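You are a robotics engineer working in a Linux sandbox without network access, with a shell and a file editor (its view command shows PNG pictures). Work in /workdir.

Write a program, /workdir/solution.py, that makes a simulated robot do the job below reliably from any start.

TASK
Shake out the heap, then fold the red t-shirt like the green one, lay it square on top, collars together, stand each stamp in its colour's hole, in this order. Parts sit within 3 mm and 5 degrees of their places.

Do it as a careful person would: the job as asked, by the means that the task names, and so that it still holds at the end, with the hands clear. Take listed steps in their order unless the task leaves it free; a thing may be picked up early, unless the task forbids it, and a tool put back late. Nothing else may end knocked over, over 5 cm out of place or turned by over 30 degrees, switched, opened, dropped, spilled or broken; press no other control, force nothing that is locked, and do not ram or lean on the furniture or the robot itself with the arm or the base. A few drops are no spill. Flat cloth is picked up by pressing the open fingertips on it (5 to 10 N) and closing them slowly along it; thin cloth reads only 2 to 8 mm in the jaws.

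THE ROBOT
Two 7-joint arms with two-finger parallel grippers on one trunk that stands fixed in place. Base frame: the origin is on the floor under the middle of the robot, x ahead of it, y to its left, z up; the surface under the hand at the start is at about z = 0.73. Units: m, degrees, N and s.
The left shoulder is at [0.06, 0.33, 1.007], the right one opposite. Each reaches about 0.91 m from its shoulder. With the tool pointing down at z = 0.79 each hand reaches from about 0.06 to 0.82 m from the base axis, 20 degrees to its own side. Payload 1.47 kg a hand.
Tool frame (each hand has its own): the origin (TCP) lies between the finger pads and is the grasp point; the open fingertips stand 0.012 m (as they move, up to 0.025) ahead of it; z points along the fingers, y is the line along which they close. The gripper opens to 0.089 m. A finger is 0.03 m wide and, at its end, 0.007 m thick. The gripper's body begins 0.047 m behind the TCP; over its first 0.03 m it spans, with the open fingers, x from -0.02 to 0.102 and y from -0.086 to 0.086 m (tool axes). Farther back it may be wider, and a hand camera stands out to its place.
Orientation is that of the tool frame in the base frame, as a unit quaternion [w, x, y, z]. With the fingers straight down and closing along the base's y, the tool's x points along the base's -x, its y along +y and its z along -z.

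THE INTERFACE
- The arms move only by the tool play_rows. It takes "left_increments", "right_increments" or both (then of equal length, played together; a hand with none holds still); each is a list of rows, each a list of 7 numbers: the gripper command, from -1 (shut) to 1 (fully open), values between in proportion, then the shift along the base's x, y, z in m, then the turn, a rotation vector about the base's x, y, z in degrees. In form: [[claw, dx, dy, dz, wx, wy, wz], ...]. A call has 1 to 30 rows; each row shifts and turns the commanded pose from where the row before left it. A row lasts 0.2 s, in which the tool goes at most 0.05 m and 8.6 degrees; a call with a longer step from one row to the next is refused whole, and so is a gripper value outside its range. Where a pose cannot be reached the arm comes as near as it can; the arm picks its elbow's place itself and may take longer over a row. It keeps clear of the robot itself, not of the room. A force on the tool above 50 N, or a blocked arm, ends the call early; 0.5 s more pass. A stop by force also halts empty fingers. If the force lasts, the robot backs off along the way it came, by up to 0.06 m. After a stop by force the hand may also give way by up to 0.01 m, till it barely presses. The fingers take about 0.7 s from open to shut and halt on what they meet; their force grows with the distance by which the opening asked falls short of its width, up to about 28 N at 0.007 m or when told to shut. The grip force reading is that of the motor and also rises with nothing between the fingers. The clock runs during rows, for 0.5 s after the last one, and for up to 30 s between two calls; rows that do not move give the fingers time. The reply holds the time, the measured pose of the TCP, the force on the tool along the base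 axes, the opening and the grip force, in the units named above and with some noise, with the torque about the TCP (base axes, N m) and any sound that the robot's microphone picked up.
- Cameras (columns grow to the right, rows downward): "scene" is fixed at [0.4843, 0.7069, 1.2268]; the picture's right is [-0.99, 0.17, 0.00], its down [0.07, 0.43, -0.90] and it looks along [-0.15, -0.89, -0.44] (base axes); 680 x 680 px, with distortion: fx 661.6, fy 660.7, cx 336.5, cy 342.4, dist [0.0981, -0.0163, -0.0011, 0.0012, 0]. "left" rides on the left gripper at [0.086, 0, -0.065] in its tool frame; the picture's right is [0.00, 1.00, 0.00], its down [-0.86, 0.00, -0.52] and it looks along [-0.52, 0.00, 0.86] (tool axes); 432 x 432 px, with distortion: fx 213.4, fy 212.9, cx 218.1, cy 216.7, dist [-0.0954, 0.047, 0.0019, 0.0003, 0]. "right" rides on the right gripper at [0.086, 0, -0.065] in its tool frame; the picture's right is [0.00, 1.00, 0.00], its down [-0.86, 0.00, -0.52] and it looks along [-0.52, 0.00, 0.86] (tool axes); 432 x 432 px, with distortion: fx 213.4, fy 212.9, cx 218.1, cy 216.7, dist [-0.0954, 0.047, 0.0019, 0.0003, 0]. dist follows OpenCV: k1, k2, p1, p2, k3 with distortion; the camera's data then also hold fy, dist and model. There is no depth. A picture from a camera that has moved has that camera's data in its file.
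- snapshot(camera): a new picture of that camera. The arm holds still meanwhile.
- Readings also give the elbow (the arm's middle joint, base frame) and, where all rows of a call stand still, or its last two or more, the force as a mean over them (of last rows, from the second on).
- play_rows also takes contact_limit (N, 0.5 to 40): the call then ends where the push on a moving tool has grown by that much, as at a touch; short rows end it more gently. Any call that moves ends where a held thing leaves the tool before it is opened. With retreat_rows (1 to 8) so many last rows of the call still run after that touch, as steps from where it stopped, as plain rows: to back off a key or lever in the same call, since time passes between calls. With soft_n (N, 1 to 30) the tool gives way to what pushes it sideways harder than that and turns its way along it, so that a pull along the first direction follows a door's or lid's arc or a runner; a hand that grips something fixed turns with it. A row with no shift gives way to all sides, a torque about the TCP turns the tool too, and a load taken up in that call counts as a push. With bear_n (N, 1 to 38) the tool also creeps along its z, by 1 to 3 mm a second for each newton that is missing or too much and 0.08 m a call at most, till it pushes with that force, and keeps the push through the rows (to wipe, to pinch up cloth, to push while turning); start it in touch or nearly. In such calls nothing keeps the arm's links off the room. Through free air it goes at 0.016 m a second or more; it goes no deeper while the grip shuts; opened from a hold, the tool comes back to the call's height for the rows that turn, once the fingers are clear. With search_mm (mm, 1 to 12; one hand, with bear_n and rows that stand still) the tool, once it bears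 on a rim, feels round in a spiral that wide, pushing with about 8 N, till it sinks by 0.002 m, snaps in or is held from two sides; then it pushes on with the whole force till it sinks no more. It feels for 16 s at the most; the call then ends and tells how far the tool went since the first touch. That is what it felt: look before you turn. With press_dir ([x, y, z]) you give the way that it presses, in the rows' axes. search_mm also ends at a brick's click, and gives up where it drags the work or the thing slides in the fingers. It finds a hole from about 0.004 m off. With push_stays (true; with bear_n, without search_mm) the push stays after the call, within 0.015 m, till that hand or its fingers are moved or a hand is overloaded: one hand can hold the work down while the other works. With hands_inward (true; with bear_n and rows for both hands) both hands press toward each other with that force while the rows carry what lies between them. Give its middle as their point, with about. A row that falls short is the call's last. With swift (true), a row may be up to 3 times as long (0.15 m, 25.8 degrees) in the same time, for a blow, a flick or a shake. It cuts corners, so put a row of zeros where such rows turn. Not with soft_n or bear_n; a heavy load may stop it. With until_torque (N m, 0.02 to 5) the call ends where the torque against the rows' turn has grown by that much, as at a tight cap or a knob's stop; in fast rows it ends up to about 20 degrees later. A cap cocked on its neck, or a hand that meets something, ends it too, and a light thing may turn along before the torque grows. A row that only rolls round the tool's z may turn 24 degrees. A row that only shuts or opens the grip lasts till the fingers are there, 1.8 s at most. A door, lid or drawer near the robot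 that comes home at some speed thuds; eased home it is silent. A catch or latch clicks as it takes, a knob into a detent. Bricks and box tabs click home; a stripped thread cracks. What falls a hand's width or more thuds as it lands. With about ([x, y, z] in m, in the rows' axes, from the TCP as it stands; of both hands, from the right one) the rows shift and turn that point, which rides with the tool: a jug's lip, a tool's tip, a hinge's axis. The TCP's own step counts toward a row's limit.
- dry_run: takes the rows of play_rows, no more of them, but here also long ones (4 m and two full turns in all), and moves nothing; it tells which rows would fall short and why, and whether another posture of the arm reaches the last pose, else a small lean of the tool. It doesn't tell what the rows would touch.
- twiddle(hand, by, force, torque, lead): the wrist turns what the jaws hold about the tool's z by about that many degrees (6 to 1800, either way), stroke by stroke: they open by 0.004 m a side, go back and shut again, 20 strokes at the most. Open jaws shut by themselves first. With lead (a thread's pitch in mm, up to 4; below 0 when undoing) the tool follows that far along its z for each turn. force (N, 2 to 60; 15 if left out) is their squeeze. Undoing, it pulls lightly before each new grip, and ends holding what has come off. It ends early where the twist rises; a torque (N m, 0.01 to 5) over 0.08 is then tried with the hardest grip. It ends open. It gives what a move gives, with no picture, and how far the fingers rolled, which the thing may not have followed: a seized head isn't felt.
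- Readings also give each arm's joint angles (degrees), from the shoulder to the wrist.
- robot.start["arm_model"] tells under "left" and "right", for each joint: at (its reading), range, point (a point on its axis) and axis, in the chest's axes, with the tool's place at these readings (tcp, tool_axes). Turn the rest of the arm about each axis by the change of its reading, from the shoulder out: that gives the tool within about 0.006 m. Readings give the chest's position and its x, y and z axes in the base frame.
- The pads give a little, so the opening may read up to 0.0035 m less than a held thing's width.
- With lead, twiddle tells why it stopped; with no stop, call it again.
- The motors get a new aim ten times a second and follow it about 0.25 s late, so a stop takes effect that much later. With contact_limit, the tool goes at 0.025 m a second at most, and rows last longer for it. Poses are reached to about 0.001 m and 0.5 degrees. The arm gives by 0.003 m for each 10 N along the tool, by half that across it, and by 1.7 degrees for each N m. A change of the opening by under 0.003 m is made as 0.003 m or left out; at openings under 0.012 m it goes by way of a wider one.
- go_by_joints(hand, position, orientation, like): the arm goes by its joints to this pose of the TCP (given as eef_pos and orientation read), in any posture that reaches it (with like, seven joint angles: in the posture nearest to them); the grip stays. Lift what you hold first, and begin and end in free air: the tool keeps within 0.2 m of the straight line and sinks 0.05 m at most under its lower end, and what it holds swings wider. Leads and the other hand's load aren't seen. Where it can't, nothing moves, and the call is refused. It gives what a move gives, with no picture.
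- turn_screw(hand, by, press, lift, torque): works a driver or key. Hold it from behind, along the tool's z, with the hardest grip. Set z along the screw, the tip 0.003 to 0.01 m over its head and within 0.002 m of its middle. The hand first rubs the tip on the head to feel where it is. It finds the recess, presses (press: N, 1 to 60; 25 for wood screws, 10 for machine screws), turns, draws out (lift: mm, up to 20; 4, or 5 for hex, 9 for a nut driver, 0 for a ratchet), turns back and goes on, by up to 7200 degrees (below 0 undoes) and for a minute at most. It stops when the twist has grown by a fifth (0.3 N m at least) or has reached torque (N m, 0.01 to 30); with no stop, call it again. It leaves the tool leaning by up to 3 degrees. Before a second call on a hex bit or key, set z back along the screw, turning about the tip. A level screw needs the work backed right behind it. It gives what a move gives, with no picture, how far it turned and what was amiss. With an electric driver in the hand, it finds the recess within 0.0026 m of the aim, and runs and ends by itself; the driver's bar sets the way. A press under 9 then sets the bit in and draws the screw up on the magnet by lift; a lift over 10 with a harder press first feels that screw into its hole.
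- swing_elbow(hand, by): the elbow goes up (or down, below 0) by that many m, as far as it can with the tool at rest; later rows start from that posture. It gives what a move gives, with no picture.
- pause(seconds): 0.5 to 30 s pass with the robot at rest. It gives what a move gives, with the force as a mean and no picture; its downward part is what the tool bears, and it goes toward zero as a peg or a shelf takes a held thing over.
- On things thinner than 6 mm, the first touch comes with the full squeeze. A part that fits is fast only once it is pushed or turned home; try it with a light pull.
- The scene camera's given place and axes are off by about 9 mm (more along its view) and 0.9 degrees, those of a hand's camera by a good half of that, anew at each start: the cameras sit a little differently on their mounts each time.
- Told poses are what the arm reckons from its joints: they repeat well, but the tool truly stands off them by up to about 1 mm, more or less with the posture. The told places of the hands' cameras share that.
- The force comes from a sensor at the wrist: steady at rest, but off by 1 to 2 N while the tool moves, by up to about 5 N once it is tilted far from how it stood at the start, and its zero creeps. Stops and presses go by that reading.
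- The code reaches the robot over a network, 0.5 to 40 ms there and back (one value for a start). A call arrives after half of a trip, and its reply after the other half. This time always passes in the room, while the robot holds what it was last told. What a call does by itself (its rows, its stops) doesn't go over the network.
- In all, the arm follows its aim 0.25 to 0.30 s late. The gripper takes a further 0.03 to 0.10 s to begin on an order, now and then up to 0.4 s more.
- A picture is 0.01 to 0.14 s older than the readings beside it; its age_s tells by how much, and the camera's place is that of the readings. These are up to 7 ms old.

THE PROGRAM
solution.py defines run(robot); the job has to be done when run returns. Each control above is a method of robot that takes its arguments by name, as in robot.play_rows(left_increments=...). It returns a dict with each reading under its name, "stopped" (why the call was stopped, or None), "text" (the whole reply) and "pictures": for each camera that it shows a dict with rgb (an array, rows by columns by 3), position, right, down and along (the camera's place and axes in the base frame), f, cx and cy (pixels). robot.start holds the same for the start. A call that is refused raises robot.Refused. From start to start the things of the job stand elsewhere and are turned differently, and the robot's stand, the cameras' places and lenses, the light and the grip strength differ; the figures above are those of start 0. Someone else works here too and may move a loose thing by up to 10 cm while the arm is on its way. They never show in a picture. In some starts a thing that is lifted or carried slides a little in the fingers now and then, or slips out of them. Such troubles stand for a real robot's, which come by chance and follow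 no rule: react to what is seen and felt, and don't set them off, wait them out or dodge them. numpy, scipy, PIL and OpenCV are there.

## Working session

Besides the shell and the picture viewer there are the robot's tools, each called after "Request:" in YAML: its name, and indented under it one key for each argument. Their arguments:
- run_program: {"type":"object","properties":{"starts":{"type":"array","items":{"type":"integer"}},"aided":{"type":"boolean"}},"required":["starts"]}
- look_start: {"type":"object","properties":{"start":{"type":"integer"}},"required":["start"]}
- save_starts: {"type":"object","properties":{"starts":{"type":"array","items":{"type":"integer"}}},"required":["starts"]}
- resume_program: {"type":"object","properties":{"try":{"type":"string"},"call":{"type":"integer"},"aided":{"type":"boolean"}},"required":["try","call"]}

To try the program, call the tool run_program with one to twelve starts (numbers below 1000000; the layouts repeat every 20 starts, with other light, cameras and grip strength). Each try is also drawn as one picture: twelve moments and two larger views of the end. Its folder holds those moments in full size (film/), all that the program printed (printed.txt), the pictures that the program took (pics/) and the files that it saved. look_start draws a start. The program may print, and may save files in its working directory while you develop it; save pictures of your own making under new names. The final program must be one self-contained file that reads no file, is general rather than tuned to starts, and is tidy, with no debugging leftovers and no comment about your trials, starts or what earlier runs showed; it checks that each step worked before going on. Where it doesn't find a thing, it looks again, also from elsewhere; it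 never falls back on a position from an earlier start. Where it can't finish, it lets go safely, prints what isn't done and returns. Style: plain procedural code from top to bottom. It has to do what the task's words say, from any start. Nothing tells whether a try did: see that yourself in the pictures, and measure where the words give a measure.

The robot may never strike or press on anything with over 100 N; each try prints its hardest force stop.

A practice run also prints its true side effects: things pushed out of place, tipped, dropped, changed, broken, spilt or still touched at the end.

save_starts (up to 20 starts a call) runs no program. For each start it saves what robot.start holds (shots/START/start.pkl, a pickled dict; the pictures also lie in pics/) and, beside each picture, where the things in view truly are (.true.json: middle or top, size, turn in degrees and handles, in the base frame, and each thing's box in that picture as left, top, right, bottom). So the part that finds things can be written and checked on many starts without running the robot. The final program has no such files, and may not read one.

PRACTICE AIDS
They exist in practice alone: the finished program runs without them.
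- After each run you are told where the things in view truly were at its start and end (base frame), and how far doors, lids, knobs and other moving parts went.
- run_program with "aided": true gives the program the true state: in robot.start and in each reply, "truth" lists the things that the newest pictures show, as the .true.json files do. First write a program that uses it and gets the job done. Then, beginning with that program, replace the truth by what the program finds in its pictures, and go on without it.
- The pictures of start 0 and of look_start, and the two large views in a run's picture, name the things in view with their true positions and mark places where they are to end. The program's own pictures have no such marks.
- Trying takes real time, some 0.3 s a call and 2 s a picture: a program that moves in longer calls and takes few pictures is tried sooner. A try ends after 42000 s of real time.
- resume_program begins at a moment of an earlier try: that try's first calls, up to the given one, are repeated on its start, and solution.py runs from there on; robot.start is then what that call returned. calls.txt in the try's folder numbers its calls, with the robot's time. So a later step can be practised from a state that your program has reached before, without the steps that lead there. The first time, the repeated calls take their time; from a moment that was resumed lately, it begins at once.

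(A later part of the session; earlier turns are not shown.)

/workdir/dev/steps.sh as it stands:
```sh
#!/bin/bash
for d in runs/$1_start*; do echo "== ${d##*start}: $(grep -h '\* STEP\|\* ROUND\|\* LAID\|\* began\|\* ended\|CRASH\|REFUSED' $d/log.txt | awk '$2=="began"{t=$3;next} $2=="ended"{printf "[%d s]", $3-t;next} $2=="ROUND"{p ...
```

Request:
run_program:
  starts: [80,81,82,83,84,85,86,87,88,89,90,91]
  aided: false

```text
start 80: the program ran to its end; ended at 1364 s after 838 calls; force stops 0; side effects: none; picture: runs/020_start80/film.png
truly, at the start (base frame, m): red t-shirt middle [0.429, 0.168, 0.758], its own corners (two of the hem, then the upper outer ends) [[0.465, 0.223, 0.732], [0.373, 0.222, 0.732], [0.338, 0.201, 0.731], [0.52, 0.186, 0.731]], the middle of its top edge [0.379, 0.08, 0.732], 20% lying open; red peg stamp middle [0.68, -0.219, 0.758], turned -70.0 degrees; orange peg stamp middle [0.627, -0.098, 0.758], turned -68.0 degrees; yellow peg stamp middle [0.665, -0.285, 0.758], turned -101.0 degrees; green peg stamp middle [0.601, -0.187, 0.758], turned -107.0 degrees; blue peg stamp middle [0.586, -0.362, 0.758], turned -116.0 degrees; purple peg stamp middle [0.552, -0.259, 0.758], turned -94.0 degrees; folded green t-shirt middle [0.367, -0.268, 0.744], turned -91.0 degrees; gift tray middle [0.367, -0.245, 0.742], turned -90.0 degrees
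truly, at the end (base frame, m): red t-shirt middle [0.369, -0.272, 0.768], its own corners (two of the hem, then the upper outer ends) [[0.467, -0.239, 0.762], [0.461, -0.346, 0.767], [0.446, -0.283, 0.773], [0.394, -0.226, 0.764]], the middle of its top edge [0.475, -0.257, 0.759], 28% lying open; red peg stamp middle [0.482, -0.131, 0.762], turned -40.0 degrees; orange peg stamp middle [0.437, -0.13, 0.762], turned 49.0 degrees; yellow peg stamp middle [0.39, -0.131, 0.762], turned -41.0 degrees; green peg stamp middle [0.345, -0.131, 0.762], turned 163.0 degrees; blue peg stamp middle [0.298, -0.13, 0.762], turned 109.0 degrees; purple peg stamp middle [0.253, -0.131, 0.762], turned -64.0 degrees; folded green t-shirt middle [0.368, -0.271, 0.744], turned -91.0 degrees; gift tray middle [0.367, -0.247, 0.742], turned -90.0 degrees
Not done: the red t-shirt lies on the green one, but not neatly.

start 81: the program ran to its end; ended at 1191 s after 727 calls; force stops 0; side effects: none; picture: runs/020_start81/film.png
truly, at the start (base frame, m): red t-shirt middle [0.419, 0.15, 0.758], its own corners (two of the hem, then the upper outer ends) [[0.406, 0.085, 0.732], [0.491, 0.122, 0.732], [0.515, 0.154, 0.731], [0.341, 0.099, 0.731]], the middle of its top edge [0.431, 0.251, 0.732], 20% lying open; red peg stamp middle [0.674, -0.138, 0.758], turned -116.0 degrees; orange peg stamp middle [0.596, -0.18, 0.758], turned -115.0 degrees; yellow peg stamp middle [0.611, -0.41, 0.758], turned -53.0 degrees; green peg stamp middle [0.647, -0.181, 0.758], turned -102.0 degrees; blue peg stamp middle [0.67, -0.327, 0.758], turned -118.0 degrees; purple peg stamp middle [0.574, -0.279, 0.758], turned -124.0 degrees; folded green t-shirt middle [0.367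, -0.268, 0.744], turned -91.0 degrees; gift tray middle [0.367, -0.245, 0.742], turned -90.0 degrees
truly, at the end (base frame, m): red t-shirt middle [0.625, 0.18, 0.736], its own corners (two of the hem, then the upper outer ends) [[0.38, 0.122, 0.732], [0.465, 0.373, 0.736], [0.747, 0.355, 0.746], [0.681, 0.021, 0.731]], the middle of its top edge [0.687, 0.154, 0.736], 78% lying open; red peg stamp middle [0.674, -0.138, 0.758], turned -116.0 degrees; orange peg stamp middle [0.596, -0.18, 0.758], turned -115.0 degrees; yellow peg stamp middle [0.611, -0.41, 0.758], turned -53.0 degrees; green peg stamp middle [0.647, -0.181, 0.758], turned -102.0 degrees; blue peg stamp middle [0.67, -0.327, 0.758], turned -118.0 degrees; purple peg stamp middle [0.574, -0.279, 0.758], turned -124.0 degrees; folded green t-shirt middle [0.367, -0.268, 0.744], turned -91.0 degrees; gift tray middle [0.367, -0.245, 0.742], turned -90.0 degrees
Not done: the red t-shirt does not lie folded on the green one, so the stamps were left as they are.

start 82: the program ran to its end; ended at 1119 s after 682 calls; force stops 0; side effects: none; picture: runs/020_start82/film.png
truly, at the start (base frame, m): red t-shirt middle [0.431, 0.154, 0.758], its own corners (two of the hem, then the upper outer ends) [[0.489, 0.124, 0.732], [0.478, 0.215, 0.732], [0.453, 0.248, 0.731], [0.458, 0.065, 0.731]], the middle of its top edge [0.337, 0.194, 0.732], 20% lying open; red peg stamp middle [0.644, -0.241, 0.758], turned -57.0 degrees; orange peg stamp middle [0.686, -0.157, 0.758], turned -102.0 degrees; yellow peg stamp middle [0.659, -0.292, 0.758], turned -124.0 degrees; green peg stamp middle [0.598, -0.227, 0.758], turned -54.0 degrees; blue peg stamp middle [0.578, -0.344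, 0.758], turned -60.0 degrees; purple peg stamp middle [0.608, -0.127, 0.758], turned -67.0 degrees; folded green t-shirt middle [0.367, -0.268, 0.744], turned -91.0 degrees; gift tray middle [0.367, -0.245, 0.742], turned -90.0 degrees
truly, at the end (base frame, m): red t-shirt middle [0.528, 0.174, 0.734], its own corners (two of the hem, then the upper outer ends) [[0.74, 0.326, 0.735], [0.488, 0.427, 0.735], [0.288, 0.189, 0.731], [0.58, 0.013, 0.736]], the middle of its top edge [0.464, -0.001, 0.732], 91% lying open; red peg stamp middle [0.644, -0.241, 0.758], turned -57.0 degrees; orange peg stamp middle [0.686, -0.157, 0.758], turned -102.0 degrees; yellow peg stamp middle [0.659, -0.292, 0.758], turned -124.0 degrees; green peg stamp middle [0.598, -0.227, 0.758], turned -54.0 degrees; blue peg stamp middle [0.578, -0.344, 0.758], turned -60.0 degrees; purple peg stamp middle [0.608, -0.127, 0.758], turned -67.0 degrees; folded green t-shirt middle [0.367, -0.268, 0.744], turned -91.0 degrees; gift tray middle [0.367, -0.245, 0.742], turned -90.0 degrees
Not done: the red t-shirt does not lie folded on the green one, so the stamps were left as they are.

start 83: the program ran to its end; ended at 1193 s after 745 calls; force stops 0; side effects: none; picture: runs/020_start83/film.png
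truly, at the start (base frame, m): red t-shirt middle [0.426, 0.15, 0.758], its own corners (two of the hem, then the upper outer ends) [[0.455, 0.091, 0.732], [0.5, 0.171, 0.732], [0.499, 0.212, 0.731], [0.394, 0.062, 0.731]], the middle of its top edge [0.374, 0.238, 0.732], 20% lying open; red peg stamp middle [0.61, -0.21, 0.758], turned -121.0 degrees; orange peg stamp middle [0.632, -0.151, 0.758], turned -101.0 degrees; yellow peg stamp middle [0.666, -0.366, 0.758], turned -96.0 degrees; green peg stamp middle [0.634, -0.105, 0.758], turned -56.0 degrees; blue peg stamp middle [0.66, -0.217, 0.758], turned -57.0 degrees; purple peg stamp middle [0.55, -0.267, 0.758], turned -120.0 degrees; folded green t-shirt middle [0.367, -0.268, 0.744], turned -91.0 degrees; gift tray middle [0.367, -0.245, 0.742], turned -90.0 degrees
truly, at the end (base frame, m): red t-shirt middle [0.548, 0.153, 0.736], its own corners (two of the hem, then the upper outer ends) [[0.733, 0.317, 0.733], [0.513, 0.38, 0.732], [0.304, 0.15, 0.731], [0.678, 0.07, 0.755]], the middle of its top edge [0.497, -0.03, 0.732], 84% lying open; red peg stamp middle [0.61, -0.21, 0.758], turned -121.0 degrees; orange peg stamp middle [0.632, -0.151, 0.758], turned -101.0 degrees; yellow peg stamp middle [0.666, -0.366, 0.758], turned -96.0 degrees; green peg stamp middle [0.634, -0.105, 0.758], turned -56.0 degrees; blue peg stamp middle [0.66, -0.217, 0.758], turned -57.0 degrees; purple peg stamp middle [0.55, -0.267, 0.758], turned -120.0 degrees; folded green t-shirt middle [0.367, -0.268, 0.744], turned -91.0 degrees; gift tray middle [0.367, -0.245, 0.742], turned -90.0 degrees
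Not done: the red t-shirt does not lie folded on the green one, so the stamps were left as they are.

start 84: the program ran to its end; ended at 1223 s after 744 calls; force stops 0; side effects: none; picture: runs/020_start84/film.png
truly, at the start (base frame, m): red t-shirt middle [0.432, 0.163, 0.758], its own corners (two of the hem, then the upper outer ends) [[0.492, 0.19, 0.732], [0.414, 0.238, 0.732], [0.373, 0.239, 0.731], [0.519, 0.129, 0.731]], the middle of its top edge [0.343, 0.115, 0.732], 20% lying open; red peg stamp middle [0.636, -0.302, 0.758], turned -107.0 degrees; orange peg stamp middle [0.608, -0.185, 0.758], turned -75.0 degrees; yellow peg stamp middle [0.623, -0.356, 0.758], turned -76.0 degrees; green peg stamp middle [0.58, -0.127, 0.758], turned -65.0 degrees; blue peg stamp middle [0.579, -0.309, 0.758], turned -62.0 degrees; purple peg stamp middle [0.684, -0.11, 0.758], turned -106.0 degrees; folded green t-shirt middle [0.367, -0.268, 0.744], turned -91.0 degrees; gift tray middle [0.367, -0.245, 0.742], turned -90.0 degrees
truly, at the end (base frame, m): red t-shirt middle [0.527, 0.21, 0.734], its own corners (two of the hem, then the upper outer ends) [[0.271, 0.138, 0.732], [0.362, 0.421, 0.737], [0.712, 0.307, 0.747], [0.564, -0.041, 0.74]], the middle of its top edge [0.714, 0.161, 0.732], 93% lying open; red peg stamp middle [0.636, -0.302, 0.758], turned -107.0 degrees; orange peg stamp middle [0.608, -0.185, 0.758], turned -75.0 degrees; yellow peg stamp middle [0.623, -0.356, 0.758], turned -76.0 degrees; green peg stamp middle [0.58, -0.127, 0.758], turned -65.0 degrees; blue peg stamp middle [0.579, -0.309, 0.758], turned -62.0 degrees; purple peg stamp middle [0.684, -0.11, 0.758], turned -106.0 degrees;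 folded green t-shirt middle [0.367, -0.268, 0.744], turned -91.0 degrees; gift tray middle [0.367, -0.245, 0.742], turned -90.0 degrees
Not done: the red t-shirt does not lie folded on the green one, so the stamps were left as they are.

start 85: the program ran to its end; ended at 1224 s after 733 calls; force stops 0; side effects: none; picture: runs/020_start85/film.png
truly, at the start (base frame, m): red t-shirt middle [0.438, 0.165, 0.757], its own corners (two of the hem, then the upper outer ends) [[0.446, 0.172, 0.731], [0.389, 0.158, 0.731], [0.35, 0.149, 0.732], [0.527, 0.186, 0.731]], the middle of its top edge [0.338, 0.204, 0.733], 24% lying open; red peg stamp middle [0.622, -0.308, 0.758], turned -60.0 degrees; orange peg stamp middle [0.607, -0.135, 0.758], turned -109.0 degrees; yellow peg stamp middle [0.672, -0.285, 0.758], turned -65.0 degrees; green peg stamp middle [0.663, -0.197, 0.758], turned -120.0 degrees; blue peg stamp middle [0.659, -0.378, 0.758], turned -113.0 degrees; purple peg stamp middle [0.618, -0.256, 0.758], turned -79.0 degrees; folded green t-shirt middle [0.367, -0.268, 0.744], turned -91.0 degrees; gift tray middle [0.367, -0.245, 0.742], turned -90.0 degrees
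truly, at the end (base frame, m): red t-shirt middle [0.548, 0.169, 0.735], its own corners (two of the hem, then the upper outer ends) [[0.757, 0.336, 0.732], [0.51, 0.413, 0.732], [0.305, 0.154, 0.734], [0.559, 0.048, 0.739]], the middle of its top edge [0.498, -0.021, 0.732], 88% lying open; red peg stamp middle [0.622, -0.308, 0.758], turned -60.0 degrees; orange peg stamp middle [0.607, -0.135, 0.758], turned -109.0 degrees; yellow peg stamp middle [0.672, -0.285, 0.758], turned -65.0 degrees; green peg stamp middle [0.663, -0.197, 0.758], turned -120.0 degrees; blue peg stamp middle [0.659, -0.378, 0.758], turned -113.0 degrees; purple peg stamp middle [0.618, -0.256, 0.758], turned -79.0 degrees; folded green t-shirt middle [0.367, -0.268, 0.744], turned -91.0 degrees; gift tray middle [0.367, -0.245, 0.742], turned -90.0 degrees
Not done: the red t-shirt does not lie folded on the green one, so the stamps were left as they are.

start 86: the program ran to its end; ended at 1241 s after 727 calls; force stops 0; side effects: none; picture: runs/020_start86/film.png
truly, at the start (base frame, m): red t-shirt middle [0.413, 0.166, 0.758], its own corners (two of the hem, then the upper outer ends) [[0.356, 0.199, 0.732], [0.364, 0.107, 0.732], [0.387, 0.074, 0.731], [0.39, 0.256, 0.731]], the middle of its top edge [0.505, 0.122, 0.732], 20% lying open; red peg stamp middle [0.667, -0.193, 0.758], turned -106.0 degrees; orange peg stamp middle [0.581, -0.105, 0.758], turned -109.0 degrees; yellow peg stamp middle [0.623, -0.354, 0.758], turned -78.0 degrees; green peg stamp middle [0.642, -0.127, 0.758], turned -74.0 degrees; blue peg stamp middle [0.581, -0.297, 0.758], turned -112.0 degrees; purple peg stamp middle [0.543, -0.234, 0.758], turned -88.0 degrees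; folded green t-shirt middle [0.367, -0.268, 0.744], turned -91.0 degrees; gift tray middle [0.367, -0.245, 0.742], turned -90.0 degrees
truly, at the end (base frame, m): red t-shirt middle [0.546, 0.164, 0.738], its own corners (two of the hem, then the upper outer ends) [[0.531, 0.406, 0.732], [0.693, 0.341, 0.734], [0.558, 0.032, 0.746], [0.403, 0.164, 0.731]], the middle of its top edge [0.489, -0.002, 0.733], 76% lying open; red peg stamp middle [0.667, -0.193, 0.758], turned -106.0 degrees; orange peg stamp middle [0.581, -0.105, 0.758], turned -109.0 degrees; yellow peg stamp middle [0.623, -0.354, 0.758], turned -78.0 degrees; green peg stamp middle [0.642, -0.127, 0.758], turned -74.0 degrees; blue peg stamp middle [0.581, -0.297, 0.758], turned -112.0 degrees; purple peg stamp middle [0.543, -0.234, 0.758], turned -88.0 degrees; folded green t-shirt middle [0.367, -0.268, 0.744], turned -91.0 degrees; gift tray middle [0.367, -0.245, 0.742], turned -90.0 degrees
Not done: the red t-shirt does not lie folded on the green one, so the stamps were left as they are.

start 87: the program ran to its end; ended at 1086 s after 681 calls; force stops 0; side effects: none; picture: runs/020_start87/film.png
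truly, at the start (base frame, m): red t-shirt middle [0.431, 0.165, 0.758], its own corners (two of the hem, then the upper outer ends) [[0.484, 0.204, 0.732], [0.398, 0.235, 0.732], [0.358, 0.228, 0.731], [0.523, 0.15, 0.731]], the middle of its top edge [0.353, 0.1, 0.732], 21% lying open; red peg stamp middle [0.677, -0.247, 0.758], turned -53.0 degrees; orange peg stamp middle [0.597, -0.192, 0.758], turned -81.0 degrees; yellow peg stamp middle [0.675, -0.404, 0.758], turned -92.0 degrees; green peg stamp middle [0.639, -0.14, 0.758], turned -73.0 degrees; blue peg stamp middle [0.599, -0.241, 0.758], turned -107.0 degrees; purple peg stamp middle [0.552, -0.253, 0.758], turned -68.0 degrees; folded green t-shirt middle [0.367, -0.268, 0.744], turned -91.0 degrees; gift tray middle [0.367, -0.245, 0.742], turned -90.0 degrees
truly, at the end (base frame, m): red t-shirt middle [0.36, -0.267, 0.769], its own corners (two of the hem, then the upper outer ends) [[0.456, -0.238, 0.76], [0.434, -0.281, 0.761], [0.418, -0.307, 0.777], [0.386, -0.269, 0.761]], the middle of its top edge [0.476, -0.264, 0.756], 27% lying open; red peg stamp middle [0.48, -0.124, 0.762], turned -53.0 degrees; orange peg stamp middle [0.434, -0.124, 0.762], turned -80.0 degrees; yellow peg stamp middle [0.388, -0.125, 0.762], turned 168.0 degrees; green peg stamp middle [0.342, -0.125, 0.762], turned -120.0 degrees; blue peg stamp middle [0.295, -0.126, 0.762], turned 177.0 degrees; purple peg stamp middle [0.25, -0.126, 0.762], turned -113.0 degrees; folded green t-shirt middle [0.366, -0.266, 0.744], turned -91.0 degrees; gift tray middle [0.365, -0.243, 0.742], turned -90.0 degrees
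Done: the red t-shirt lies folded on the green one and the stamps stand in their holes.

start 88: the program ran to its end; ended at 1320 s after 823 calls; force stops 0; side effects: none; picture: runs/020_start88/film.png
truly, at the start (base frame, m): red t-shirt middle [0.416, 0.151, 0.758], its own corners (two of the hem, then the upper outer ends) [[0.384, 0.094, 0.732], [0.476, 0.103, 0.732], [0.509, 0.126, 0.731], [0.326, 0.127, 0.731]], the middle of its top edge [0.459, 0.244, 0.732], 20% lying open; red peg stamp middle [0.597, -0.263, 0.758], turned -87.0 degrees; orange peg stamp middle [0.609, -0.105, 0.758], turned -119.0 degrees; yellow peg stamp middle [0.623, -0.386, 0.758], turned -82.0 degrees; green peg stamp middle [0.667, -0.226, 0.758], turned -109.0 degrees; blue peg stamp middle [0.558, -0.274, 0.758], turned -92.0 degrees; purple peg stamp middle [0.567, -0.17, 0.758], turned -63.0 degrees; folded green t-shirt middle [0.367, -0.268, 0.744], turned -91.0 degrees; gift tray middle [0.367, -0.245, 0.742], turned -90.0 degrees
truly, at the end (base frame, m): red t-shirt middle [0.37, -0.27, 0.769], its own corners (two of the hem, then the upper outer ends) [[0.456, -0.252, 0.764], [0.443, -0.268, 0.765], [0.436, -0.341, 0.777], [0.398, -0.198, 0.771]], the middle of its top edge [0.48, -0.26, 0.752], 27% lying open; red peg stamp middle [0.478, -0.129, 0.762], turned -87.0 degrees; orange peg stamp middle [0.432, -0.128, 0.762], turned -119.0 degrees; yellow peg stamp middle [0.386, -0.129, 0.762], turned -172.0 degrees; green peg stamp middle [0.34, -0.129, 0.762], turned -154.0 degrees; blue peg stamp middle [0.294, -0.129, 0.762], turned -135.0 degrees; purple peg stamp middle [0.248, -0.129, 0.762], turned -48.0 degrees; folded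 green t-shirt middle [0.364, -0.269, 0.744], turned -91.0 degrees; gift tray middle [0.364, -0.246, 0.742], turned -90.0 degrees
Done: the red t-shirt lies folded on the green one and the stamps stand in their holes.

start 89: the program ran to its end; ended at 1227 s after 753 calls; force stops 0; side effects: none; picture: runs/020_start89/film.png
truly, at the start (base frame, m): red t-shirt middle [0.429, 0.168, 0.758], its own corners (two of the hem, then the upper outer ends) [[0.464, 0.223, 0.732], [0.373, 0.221, 0.732], [0.338, 0.2, 0.731], [0.52, 0.187, 0.731]], the middle of its top edge [0.38, 0.079, 0.732], 20% lying open; red peg stamp middle [0.649, -0.256, 0.758], turned -62.0 degrees; orange peg stamp middle [0.613, -0.182, 0.758], turned -95.0 degrees; yellow peg stamp middle [0.549, -0.263, 0.758], turned -68.0 degrees; green peg stamp middle [0.602, -0.138, 0.758], turned -70.0 degrees; blue peg stamp middle [0.659, -0.38, 0.758], turned -50.0 degrees; purple peg stamp middle [0.561, -0.19, 0.758], turned -109.0 degrees; folded green t-shirt middle [0.367, -0.268, 0.744], turned -91.0 degrees; gift tray middle [0.367, -0.245, 0.742], turned -90.0 degrees
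truly, at the end (base frame, m): red t-shirt middle [0.443, 0.352, 0.745], its own corners (two of the hem, then the upper outer ends) [[0.393, 0.147, 0.739], [0.356, 0.163, 0.732], [0.433, 0.429, 0.738], [0.409, 0.353, 0.773]], the middle of its top edge [0.458, 0.576, 0.741], 36% lying open; red peg stamp middle [0.649, -0.256, 0.758], turned -62.0 degrees; orange peg stamp middle [0.613, -0.182, 0.758], turned -95.0 degrees; yellow peg stamp middle [0.549, -0.263, 0.758], turned -68.0 degrees; green peg stamp middle [0.602, -0.138, 0.758], turned -70.0 degrees; blue peg stamp middle [0.659, -0.38, 0.758], turned -50.0 degrees; purple peg stamp middle [0.561, -0.19, 0.758], turned -109.0 degrees; folded green t-shirt middle [0.367, -0.268, 0.744], turned -91.0 degrees; gift tray middle [0.367, -0.245, 0.742], turned -90.0 degrees
Not done: the red t-shirt does not lie folded on the green one, so the stamps were left as they are.

start 90: the program ran to its end; ended at 1223 s after 736 calls; force stops 0; side effects: none; picture: runs/020_start90/film.png
truly, at the start (base frame, m): red t-shirt middle [0.414, 0.167, 0.758], its own corners (two of the hem, then the upper outer ends) [[0.358, 0.202, 0.732], [0.361, 0.111, 0.732], [0.382, 0.076, 0.731], [0.395, 0.258, 0.731]], the middle of its top edge [0.503, 0.118, 0.732], 20% lying open; red peg stamp middle [0.613, -0.223, 0.758], turned -87.0 degrees; orange peg stamp middle [0.685, -0.152, 0.758], turned -106.0 degrees; yellow peg stamp middle [0.673, -0.377, 0.758], turned -90.0 degrees; green peg stamp middle [0.63, -0.156, 0.758], turned -74.0 degrees; blue peg stamp middle [0.55, -0.313, 0.758], turned -58.0 degrees; purple peg stamp middle [0.571, -0.189, 0.758], turned -102.0 degrees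; folded green t-shirt middle [0.367, -0.268, 0.744], turned -91.0 degrees; gift tray middle [0.367, -0.245, 0.742], turned -90.0 degrees
truly, at the end (base frame, m): red t-shirt middle [0.605, 0.208, 0.734], its own corners (two of the hem, then the upper outer ends) [[0.451, 0.434, 0.74], [0.339, 0.147, 0.732], [0.678, 0.081, 0.731], [0.755, 0.365, 0.731]], the middle of its top edge [0.779, 0.127, 0.732], 91% lying open; red peg stamp middle [0.613, -0.223, 0.758], turned -87.0 degrees; orange peg stamp middle [0.685, -0.152, 0.758], turned -106.0 degrees; yellow peg stamp middle [0.673, -0.377, 0.758], turned -90.0 degrees; green peg stamp middle [0.63, -0.156, 0.758], turned -74.0 degrees; blue peg stamp middle [0.55, -0.313, 0.758], turned -58.0 degrees; purple peg stamp middle [0.571, -0.189, 0.758], turned -102.0 degrees; folded green t-shirt middle [0.367, -0.268, 0.744], turned -91.0 degrees; gift tray middle [0.367, -0.245, 0.742], turned -90.0 degrees
Not done: the red t-shirt does not lie folded on the green one, so the stamps were left as they are.

start 91: the program ran to its end; ended at 1400 s after 834 calls; force stops 0; side effects: none; picture: runs/020_start91/film.png
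truly, at the start (base frame, m): red t-shirt middle [0.425, 0.143, 0.757], its own corners (two of the hem, then the upper outer ends) [[0.431, 0.135, 0.731], [0.424, 0.193, 0.731], [0.42, 0.233, 0.732], [0.434, 0.052, 0.731]], the middle of its top edge [0.477, 0.237, 0.733], 24% lying open; red peg stamp middle [0.642, -0.193, 0.758], turned -119.0 degrees; orange peg stamp middle [0.634, -0.13, 0.758], turned -114.0 degrees; yellow peg stamp middle [0.673, -0.276, 0.758], turned -63.0 degrees; green peg stamp middle [0.557, -0.136, 0.758], turned -91.0 degrees; blue peg stamp middle [0.663, -0.346, 0.758], turned -88.0 degrees; purple peg stamp middle [0.57, -0.201, 0.758], turned -114.0 degrees; folded green t-shirt middle [0.367, -0.268, 0.744], turned -91.0 degrees; gift tray middle [0.367, -0.245, 0.742], turned -90.0 degrees
truly, at the end (base frame, m): red t-shirt middle [0.366, -0.26, 0.769], its own corners (two of the hem, then the upper outer ends) [[0.472, -0.23, 0.765], [0.445, -0.295, 0.76], [0.431, -0.289, 0.785], [0.303, -0.243, 0.765]], the middle of its top edge [0.476, -0.218, 0.77], 28% lying open; red peg stamp middle [0.481, -0.122, 0.762], turned -119.0 degrees; orange peg stamp middle [0.435, -0.123, 0.762], turned -114.0 degrees; yellow peg stamp middle [0.389, -0.123, 0.762], turned -2.0 degrees; green peg stamp middle [0.342, -0.123, 0.762], turned 120.0 degrees; blue peg stamp middle [0.297, -0.123, 0.762], turned -121.0 degrees; purple peg stamp middle [0.252, -0.124, 0.762], turned -99.0 degrees; folded green t-shirt middle [0.367, -0.264, 0.744], turned -91.0 degrees; gift tray middle [0.367, -0.241, 0.742], turned -90.0 degrees
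Not done: the red t-shirt lies on the green one, but not neatly.
```

```bash
cd /workdir && bash dev/steps.sh 020; for d in runs/020_start*; do echo "== ${d##*start}"; grep -h 'FOLDED\|LAID' $d/log.txt | sed 's/array//g; s/  */ /g' | cut -c1-190; done
```

```text
== 80: | rope rope diagonal corner rope rope diagonal shoulders hem side fold fold half pile LAID | tray rope rope shoulders side fold fold half pile LAID [5173 s]
== 81: | rope rope diagonal shoulders rope rope diagonal corner shoulders side side side side hem(n) shoulders side side | side side side side hem(n) shoulders side side side side hem(n) shoulders [6026 s]
== 82: | rope rope diagonal shoulders hem side fold fold half pile LAID | tray rope rope diagonal shoulders rope rope diagonal shoulders side side side side hem(n) shoulders hem side [5786 s]
== 83: | rope rope diagonal corner(n) rope rope diagonal shoulders side side side side hem(n) shoulders side side side side | side side side side hem rope rope diagonal corner shoulders side [6011 s]
== 84: | rope rope diagonal corner rope rope diagonal shoulders side side side side hem(n) shoulders side fold fold half(X) half pile LAID | tray rope rope diagonal corner rope rope diagonal corner side(n) hem [6106 s]
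== 85: | rope rope diagonal shoulders tail side(n) hem side side side side hem(n) shoulders side side side side hem(n) shoulders | hem side side side side hem(n) shoulders side side side side [6115 s]
== 86: | rope rope diagonal shoulders side side side side hem(n) shoulders hem side side side side shoulders hem | side side side side hem(n) shoulders hem side side side side [6128 s]
== 87: | rope rope diagonal shoulders hem side fold fold half pile LAID | tray rope rope diagonal shoulders side fold fold half pile LAID [4522 s]
== 88: | rope rope diagonal corner hem side shoulders side fold fold half pile LAID | tray rope rope diagonal shoulders side fold fold half(X) half pile LAID [5049 s]
== 89: | rope rope diagonal shoulders side side side side hem(n) shoulders hem side side side side hem(n) shoulders hem | side side side side hem(n) shoulders side side side side hem rope [6047 s]
== 90: | rope rope diagonal shoulders rope rope diagonal shoulders hem side fold | side side side side hem(n) shoulders side side side side hem(n) shoulders side side side side hem(n) shoulders [6052 s]
== 91: | rope rope diagonal shoulders hem side side side side hem(n) shoulders side side side side hem side | side side side side hem(n) shoulders side fold fold half pile LAID [6170 s]
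== 80
 * FOLDED 1 [ 0.6573 0.389 -115.2139] 0.0028024318 [0.0058 0.0052 0.0065 0.0078 0.0063 0.0032 0.0017]
 * FOLDED 2 (([ 0.5607, 0.1973, -115.9404]), ([0.1685, 0.4425])) [-0.0094 -0.004 0.0005 0.0004 0.0005 0.0031 0.0005] 0
 * FOLDED 3 (([ 0.5251, 0.1225, -119.3457]), ([0.1818, 0.2129])) 882
 * LAID [1.58 1.91 0.81 1.63 1.42 0.41 0.75] [ 0.0252 0.0086 0.0161 -0.0015] [0.2222 0.229 ] [-0.0089 -0.0005]
 * FOLDED 1 [ 0.6583 0.3868 -113.5404] 0.0024726521 [-0.0017 0.0039 0.0071 0.0077 0.0055 0.0019 0.0009]
 * FOLDED 2 (([ 0.5632, 0.192 , -114.1044]), ([0.1754, 0.4431])) [-0.0022 0.0049 0.0093 0.0096 0.0051 0.0038 0.0022] 0
 * FOLDED 3 (([ 0.5304, 0.1229, -114.0559]), ([0.1764, 0.2119])) 1151
 * LAID [1.33 0.63 0.86 0.98 0.47 0.36 0.58] [ 0.0213 0.0087 -0.0018 -0.0017] [0.2004 0.2297] [0.0034 0.0072]
== 81
== 82
 * FOLDED 1 [ 0.6528 0.3838 -112.9807] 0.0028699413 [-0.0029 0.0042 0.01 0.0109 0.0072 0.0062 0.0044]
 * FOLDED 2 (([ 0.566 , 0.1907, -113.1896]), ([0.1731, 0.4393])) [-0.0192 -0.004 0.0031 0.006 0.0049 0.0068 0.0046] 0
 * FOLDED 3 (([ 0.5345, 0.1251, 247.9669]), ([0.18 , 0.211])) 1267
 * LAID [1.1 0.69 0.85 0.97 0.19 0.52 0.72] [ 0.0177 0.0144 0.0022 -0.0083] [0.201 0.2286] [-0.0017 0.0114]
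== 83
== 84
 * FOLDED 1 [ 0.6544 0.3863 -113.5486] 0.002987131 [-0.0044 -0.0022 -0.0024 0.0006 0.0002 -0.0011 0.0001]
 * FOLDED 2 (([ 0.5548, 0.199 , 247.047 ]), ([0.1748, 0.4389])) [0.0003 0.0032 0.0066 0.0072 0.0058 0.0048 0.003 ] 0
 * FOLDED 3 (([ 0.5313, 0.1307, -115.6123]), ([0.1825, 0.2318])) 1212
 * LAID [3.78 5.2 0.2 1.98 1.59 1.58 0.6 ] [ 0.0375 0.0246 0.0605 -0.0076] [0.278 0.2338] [-0.016 0.0308]
== 85
== 86
== 87
 * FOLDED 1 [ 0.6618 0.3892 -114.479 ] 0.0020856617 [0.0091 0.0116 0.0112 0.0109 0.0104 0.0055 0.005 ]
 * FOLDED 2 (([ 0.5737, 0.1957, 247.4509]), ([0.1772, 0.4417])) [-0.0014 0.0022 0.0055 0.0084 0.0084 0.0065 0.0065] 0
 * FOLDED 3 (([ 0.5589, 0.1274, 248.7593]), ([0.1872, 0.2147])) 1401
 * LAID [1.37 0.87 0.06 0.89 0.37 0.74 0.72] [0.0097 0.0219 0.0041 0.0015] [0.1941 0.2417] [-0.0054 0.0154]
 * FOLDED 1 [ 0.6651 0.3752 -116.8568] 0.0032420424 [-0.0074 -0.0035 0.0003 0.0034 0.0018 0.0004 -0.0011]
 * FOLDED 2 (([ 0.5598, 0.19 , 243.6808]), ([0.1726, 0.4387])) [-0.0069 -0.0016 -0.0007 0.0038 0.002 0.0029 0.0002] 0
 * FOLDED 3 (([ 0.528 , 0.1517, 245.0457]), ([0.1735, 0.2344])) 1590
 * LAID [0.79 0.55 0.18 0.69 0.08 0.46 0.55] [0.0037 0.0127 0.0019 0.0055] [0.1863 0.2361] [-0.0027 0.0097]
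== 88
 * FOLDED 1 [ 0.6522 0.39 -111.857 ] 0.0026723368 [-0.0006 -0.0002 0.0058 0.0074 0.0059 0.0034 0.0049]
 * FOLDED 2 (([ 0.5673, 0.189 , 249.4421]), ([0.1727, 0.4415])) [-0.0103 -0.0066 -0.0006 0.0016 0.0027 0.0046 0.0053] 0
 * FOLDED 3 (([ 0.5422, 0.1065, 249.6198]), ([0.1732, 0.2089])) 1446
 * LAID [1.88 2.73 0.23 1.3 1.33 0.62 0.81] [ 0.0256 0.0084 0.03 -0.0053] [0.236 0.2194] [-0.011 0.008]
 * FOLDED 1 [ 0.6479 0.3937 -113.7319] 0.0026904885 [-0.0133 -0.0091 -0.0051 -0.0027 -0.0019 -0.0021 0.0003]
 * FOLDED 2 (([ 0.5482, 0.2011, 247.9672]), ([0.175 , 0.4445])) [-0.0192 -0.0093 -0.0048 -0.0014 0.0029 0.0057 0.0102] 0
 * FOLDED 3 (([ 0.5434, 0.1195, 244.6272]), ([0.1773, 0.2188])) 1114
 * LAID [1.05 0.05 0.07 0.69 0.22 0.94 0.56] [ 0.0074 0.0168 0.0024 -0.0086] [0.1903 0.2258] [0.0073 0.0194]
== 89
== 90
 * FOLDED 1 [ 0.6568 0.3897 -118.4248] 0.00199338 [-0.0051 -0.0005 0.005 0.0079 0.008 0.0145 0.0352]
== 91
 * FOLDED 1 [ 0.6564 0.3851 -116.9643] 0.0035278774 [0.0003 0.0043 0.0084 0.0079 0.0065 0.0051 0.002 ]
 * FOLDED 2 (([ 0.5517, 0.1994, 243.5623]), ([0.1758, 0.4382])) [-0.0034 0.0029 0.0074 0.0047 0.0038 0.0056 0.002 ] 0
 * FOLDED 3 (([ 0.5228, 0.1287, 246.9454]), ([0.1816, 0.2143])) 943
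 * LAID [1.24 0.9 0.2 0.92 1.93 0.2 0.83] [ 0.0038 0.0103 0.0198 -0.004 ] [0.2046 0.2235] [-0.0001 0.0043]
```

```bash
cd /workdir; ls; ls dev tmp | head -150; wc -l src/*
```

```text
__pycache__
dev
pics
runs
shots
solution.py
src
start0
tmp
dev:
base.py
build.sh
cfake.py
crep.py
e1.py
e2.py
e3.py
e4.py
events.py
fake.py
film.py
ids.py
kfake.py
kin.py
m_full.py
m_stamps.py
off.py
resume.py
sheet.py
show.py
srep.py
steps.sh
vis.py
wrap.py
x1.py
x2.py
xc.py

tmp:
a.png
a1.png
a45.png
c1.py
c10.py
c11.py
c12.py
c13.py
c14.py
c15.py
c16.py
c17.py
c18.py
c19.py
c2.py
c20.py
c21.py
c22.py
c23.py
c24.py
c25.py
c26.py
c27.py
c28.py
c29.py
c3.py
c30.py
c31.py
c32.py
c33.py
c34.py
c35.py
c36.py
c37.py
c38.py
c39.py
c4.py
c40.py
c5.py
c6.py
c7.py
c8.py
c9.py
f1.png
f2.png
f3.png
f4.png
f5.png
g1.py
j1.py
j2.py
log.txt
m_left.png
m_right.png
m_scene.png
ms.py
o1
o1.txt
o2
o2.txt
old012.pkl
piles.pkl
s1.py
s10.py
s11.py
s12.py
s13.py
s14.py
s15.py
s2.py
s3.py
s4.py
s5.py
s6.py
s7.py
s8.py
s9.py
solution015.py
src012
src013
src014
src015
src020
states011.pkl
states012.pkl
states013.pkl
states014.pkl
sv14.pkl
sv15.pkl
t1.py
t2.py
t3.py
t4.py
t5.py
t6.py
t7.py
t8.py
t9.py
x_show.py
x_zoom.py
   57 src/a_head.py
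  267 src/b_motion.py
  206 src/c_see.py
  175 src/d_shirt.py
  440 src/e_cloth.py
  231 src/f_stamps.py
   37 src/g_main.py
 1413 total
```

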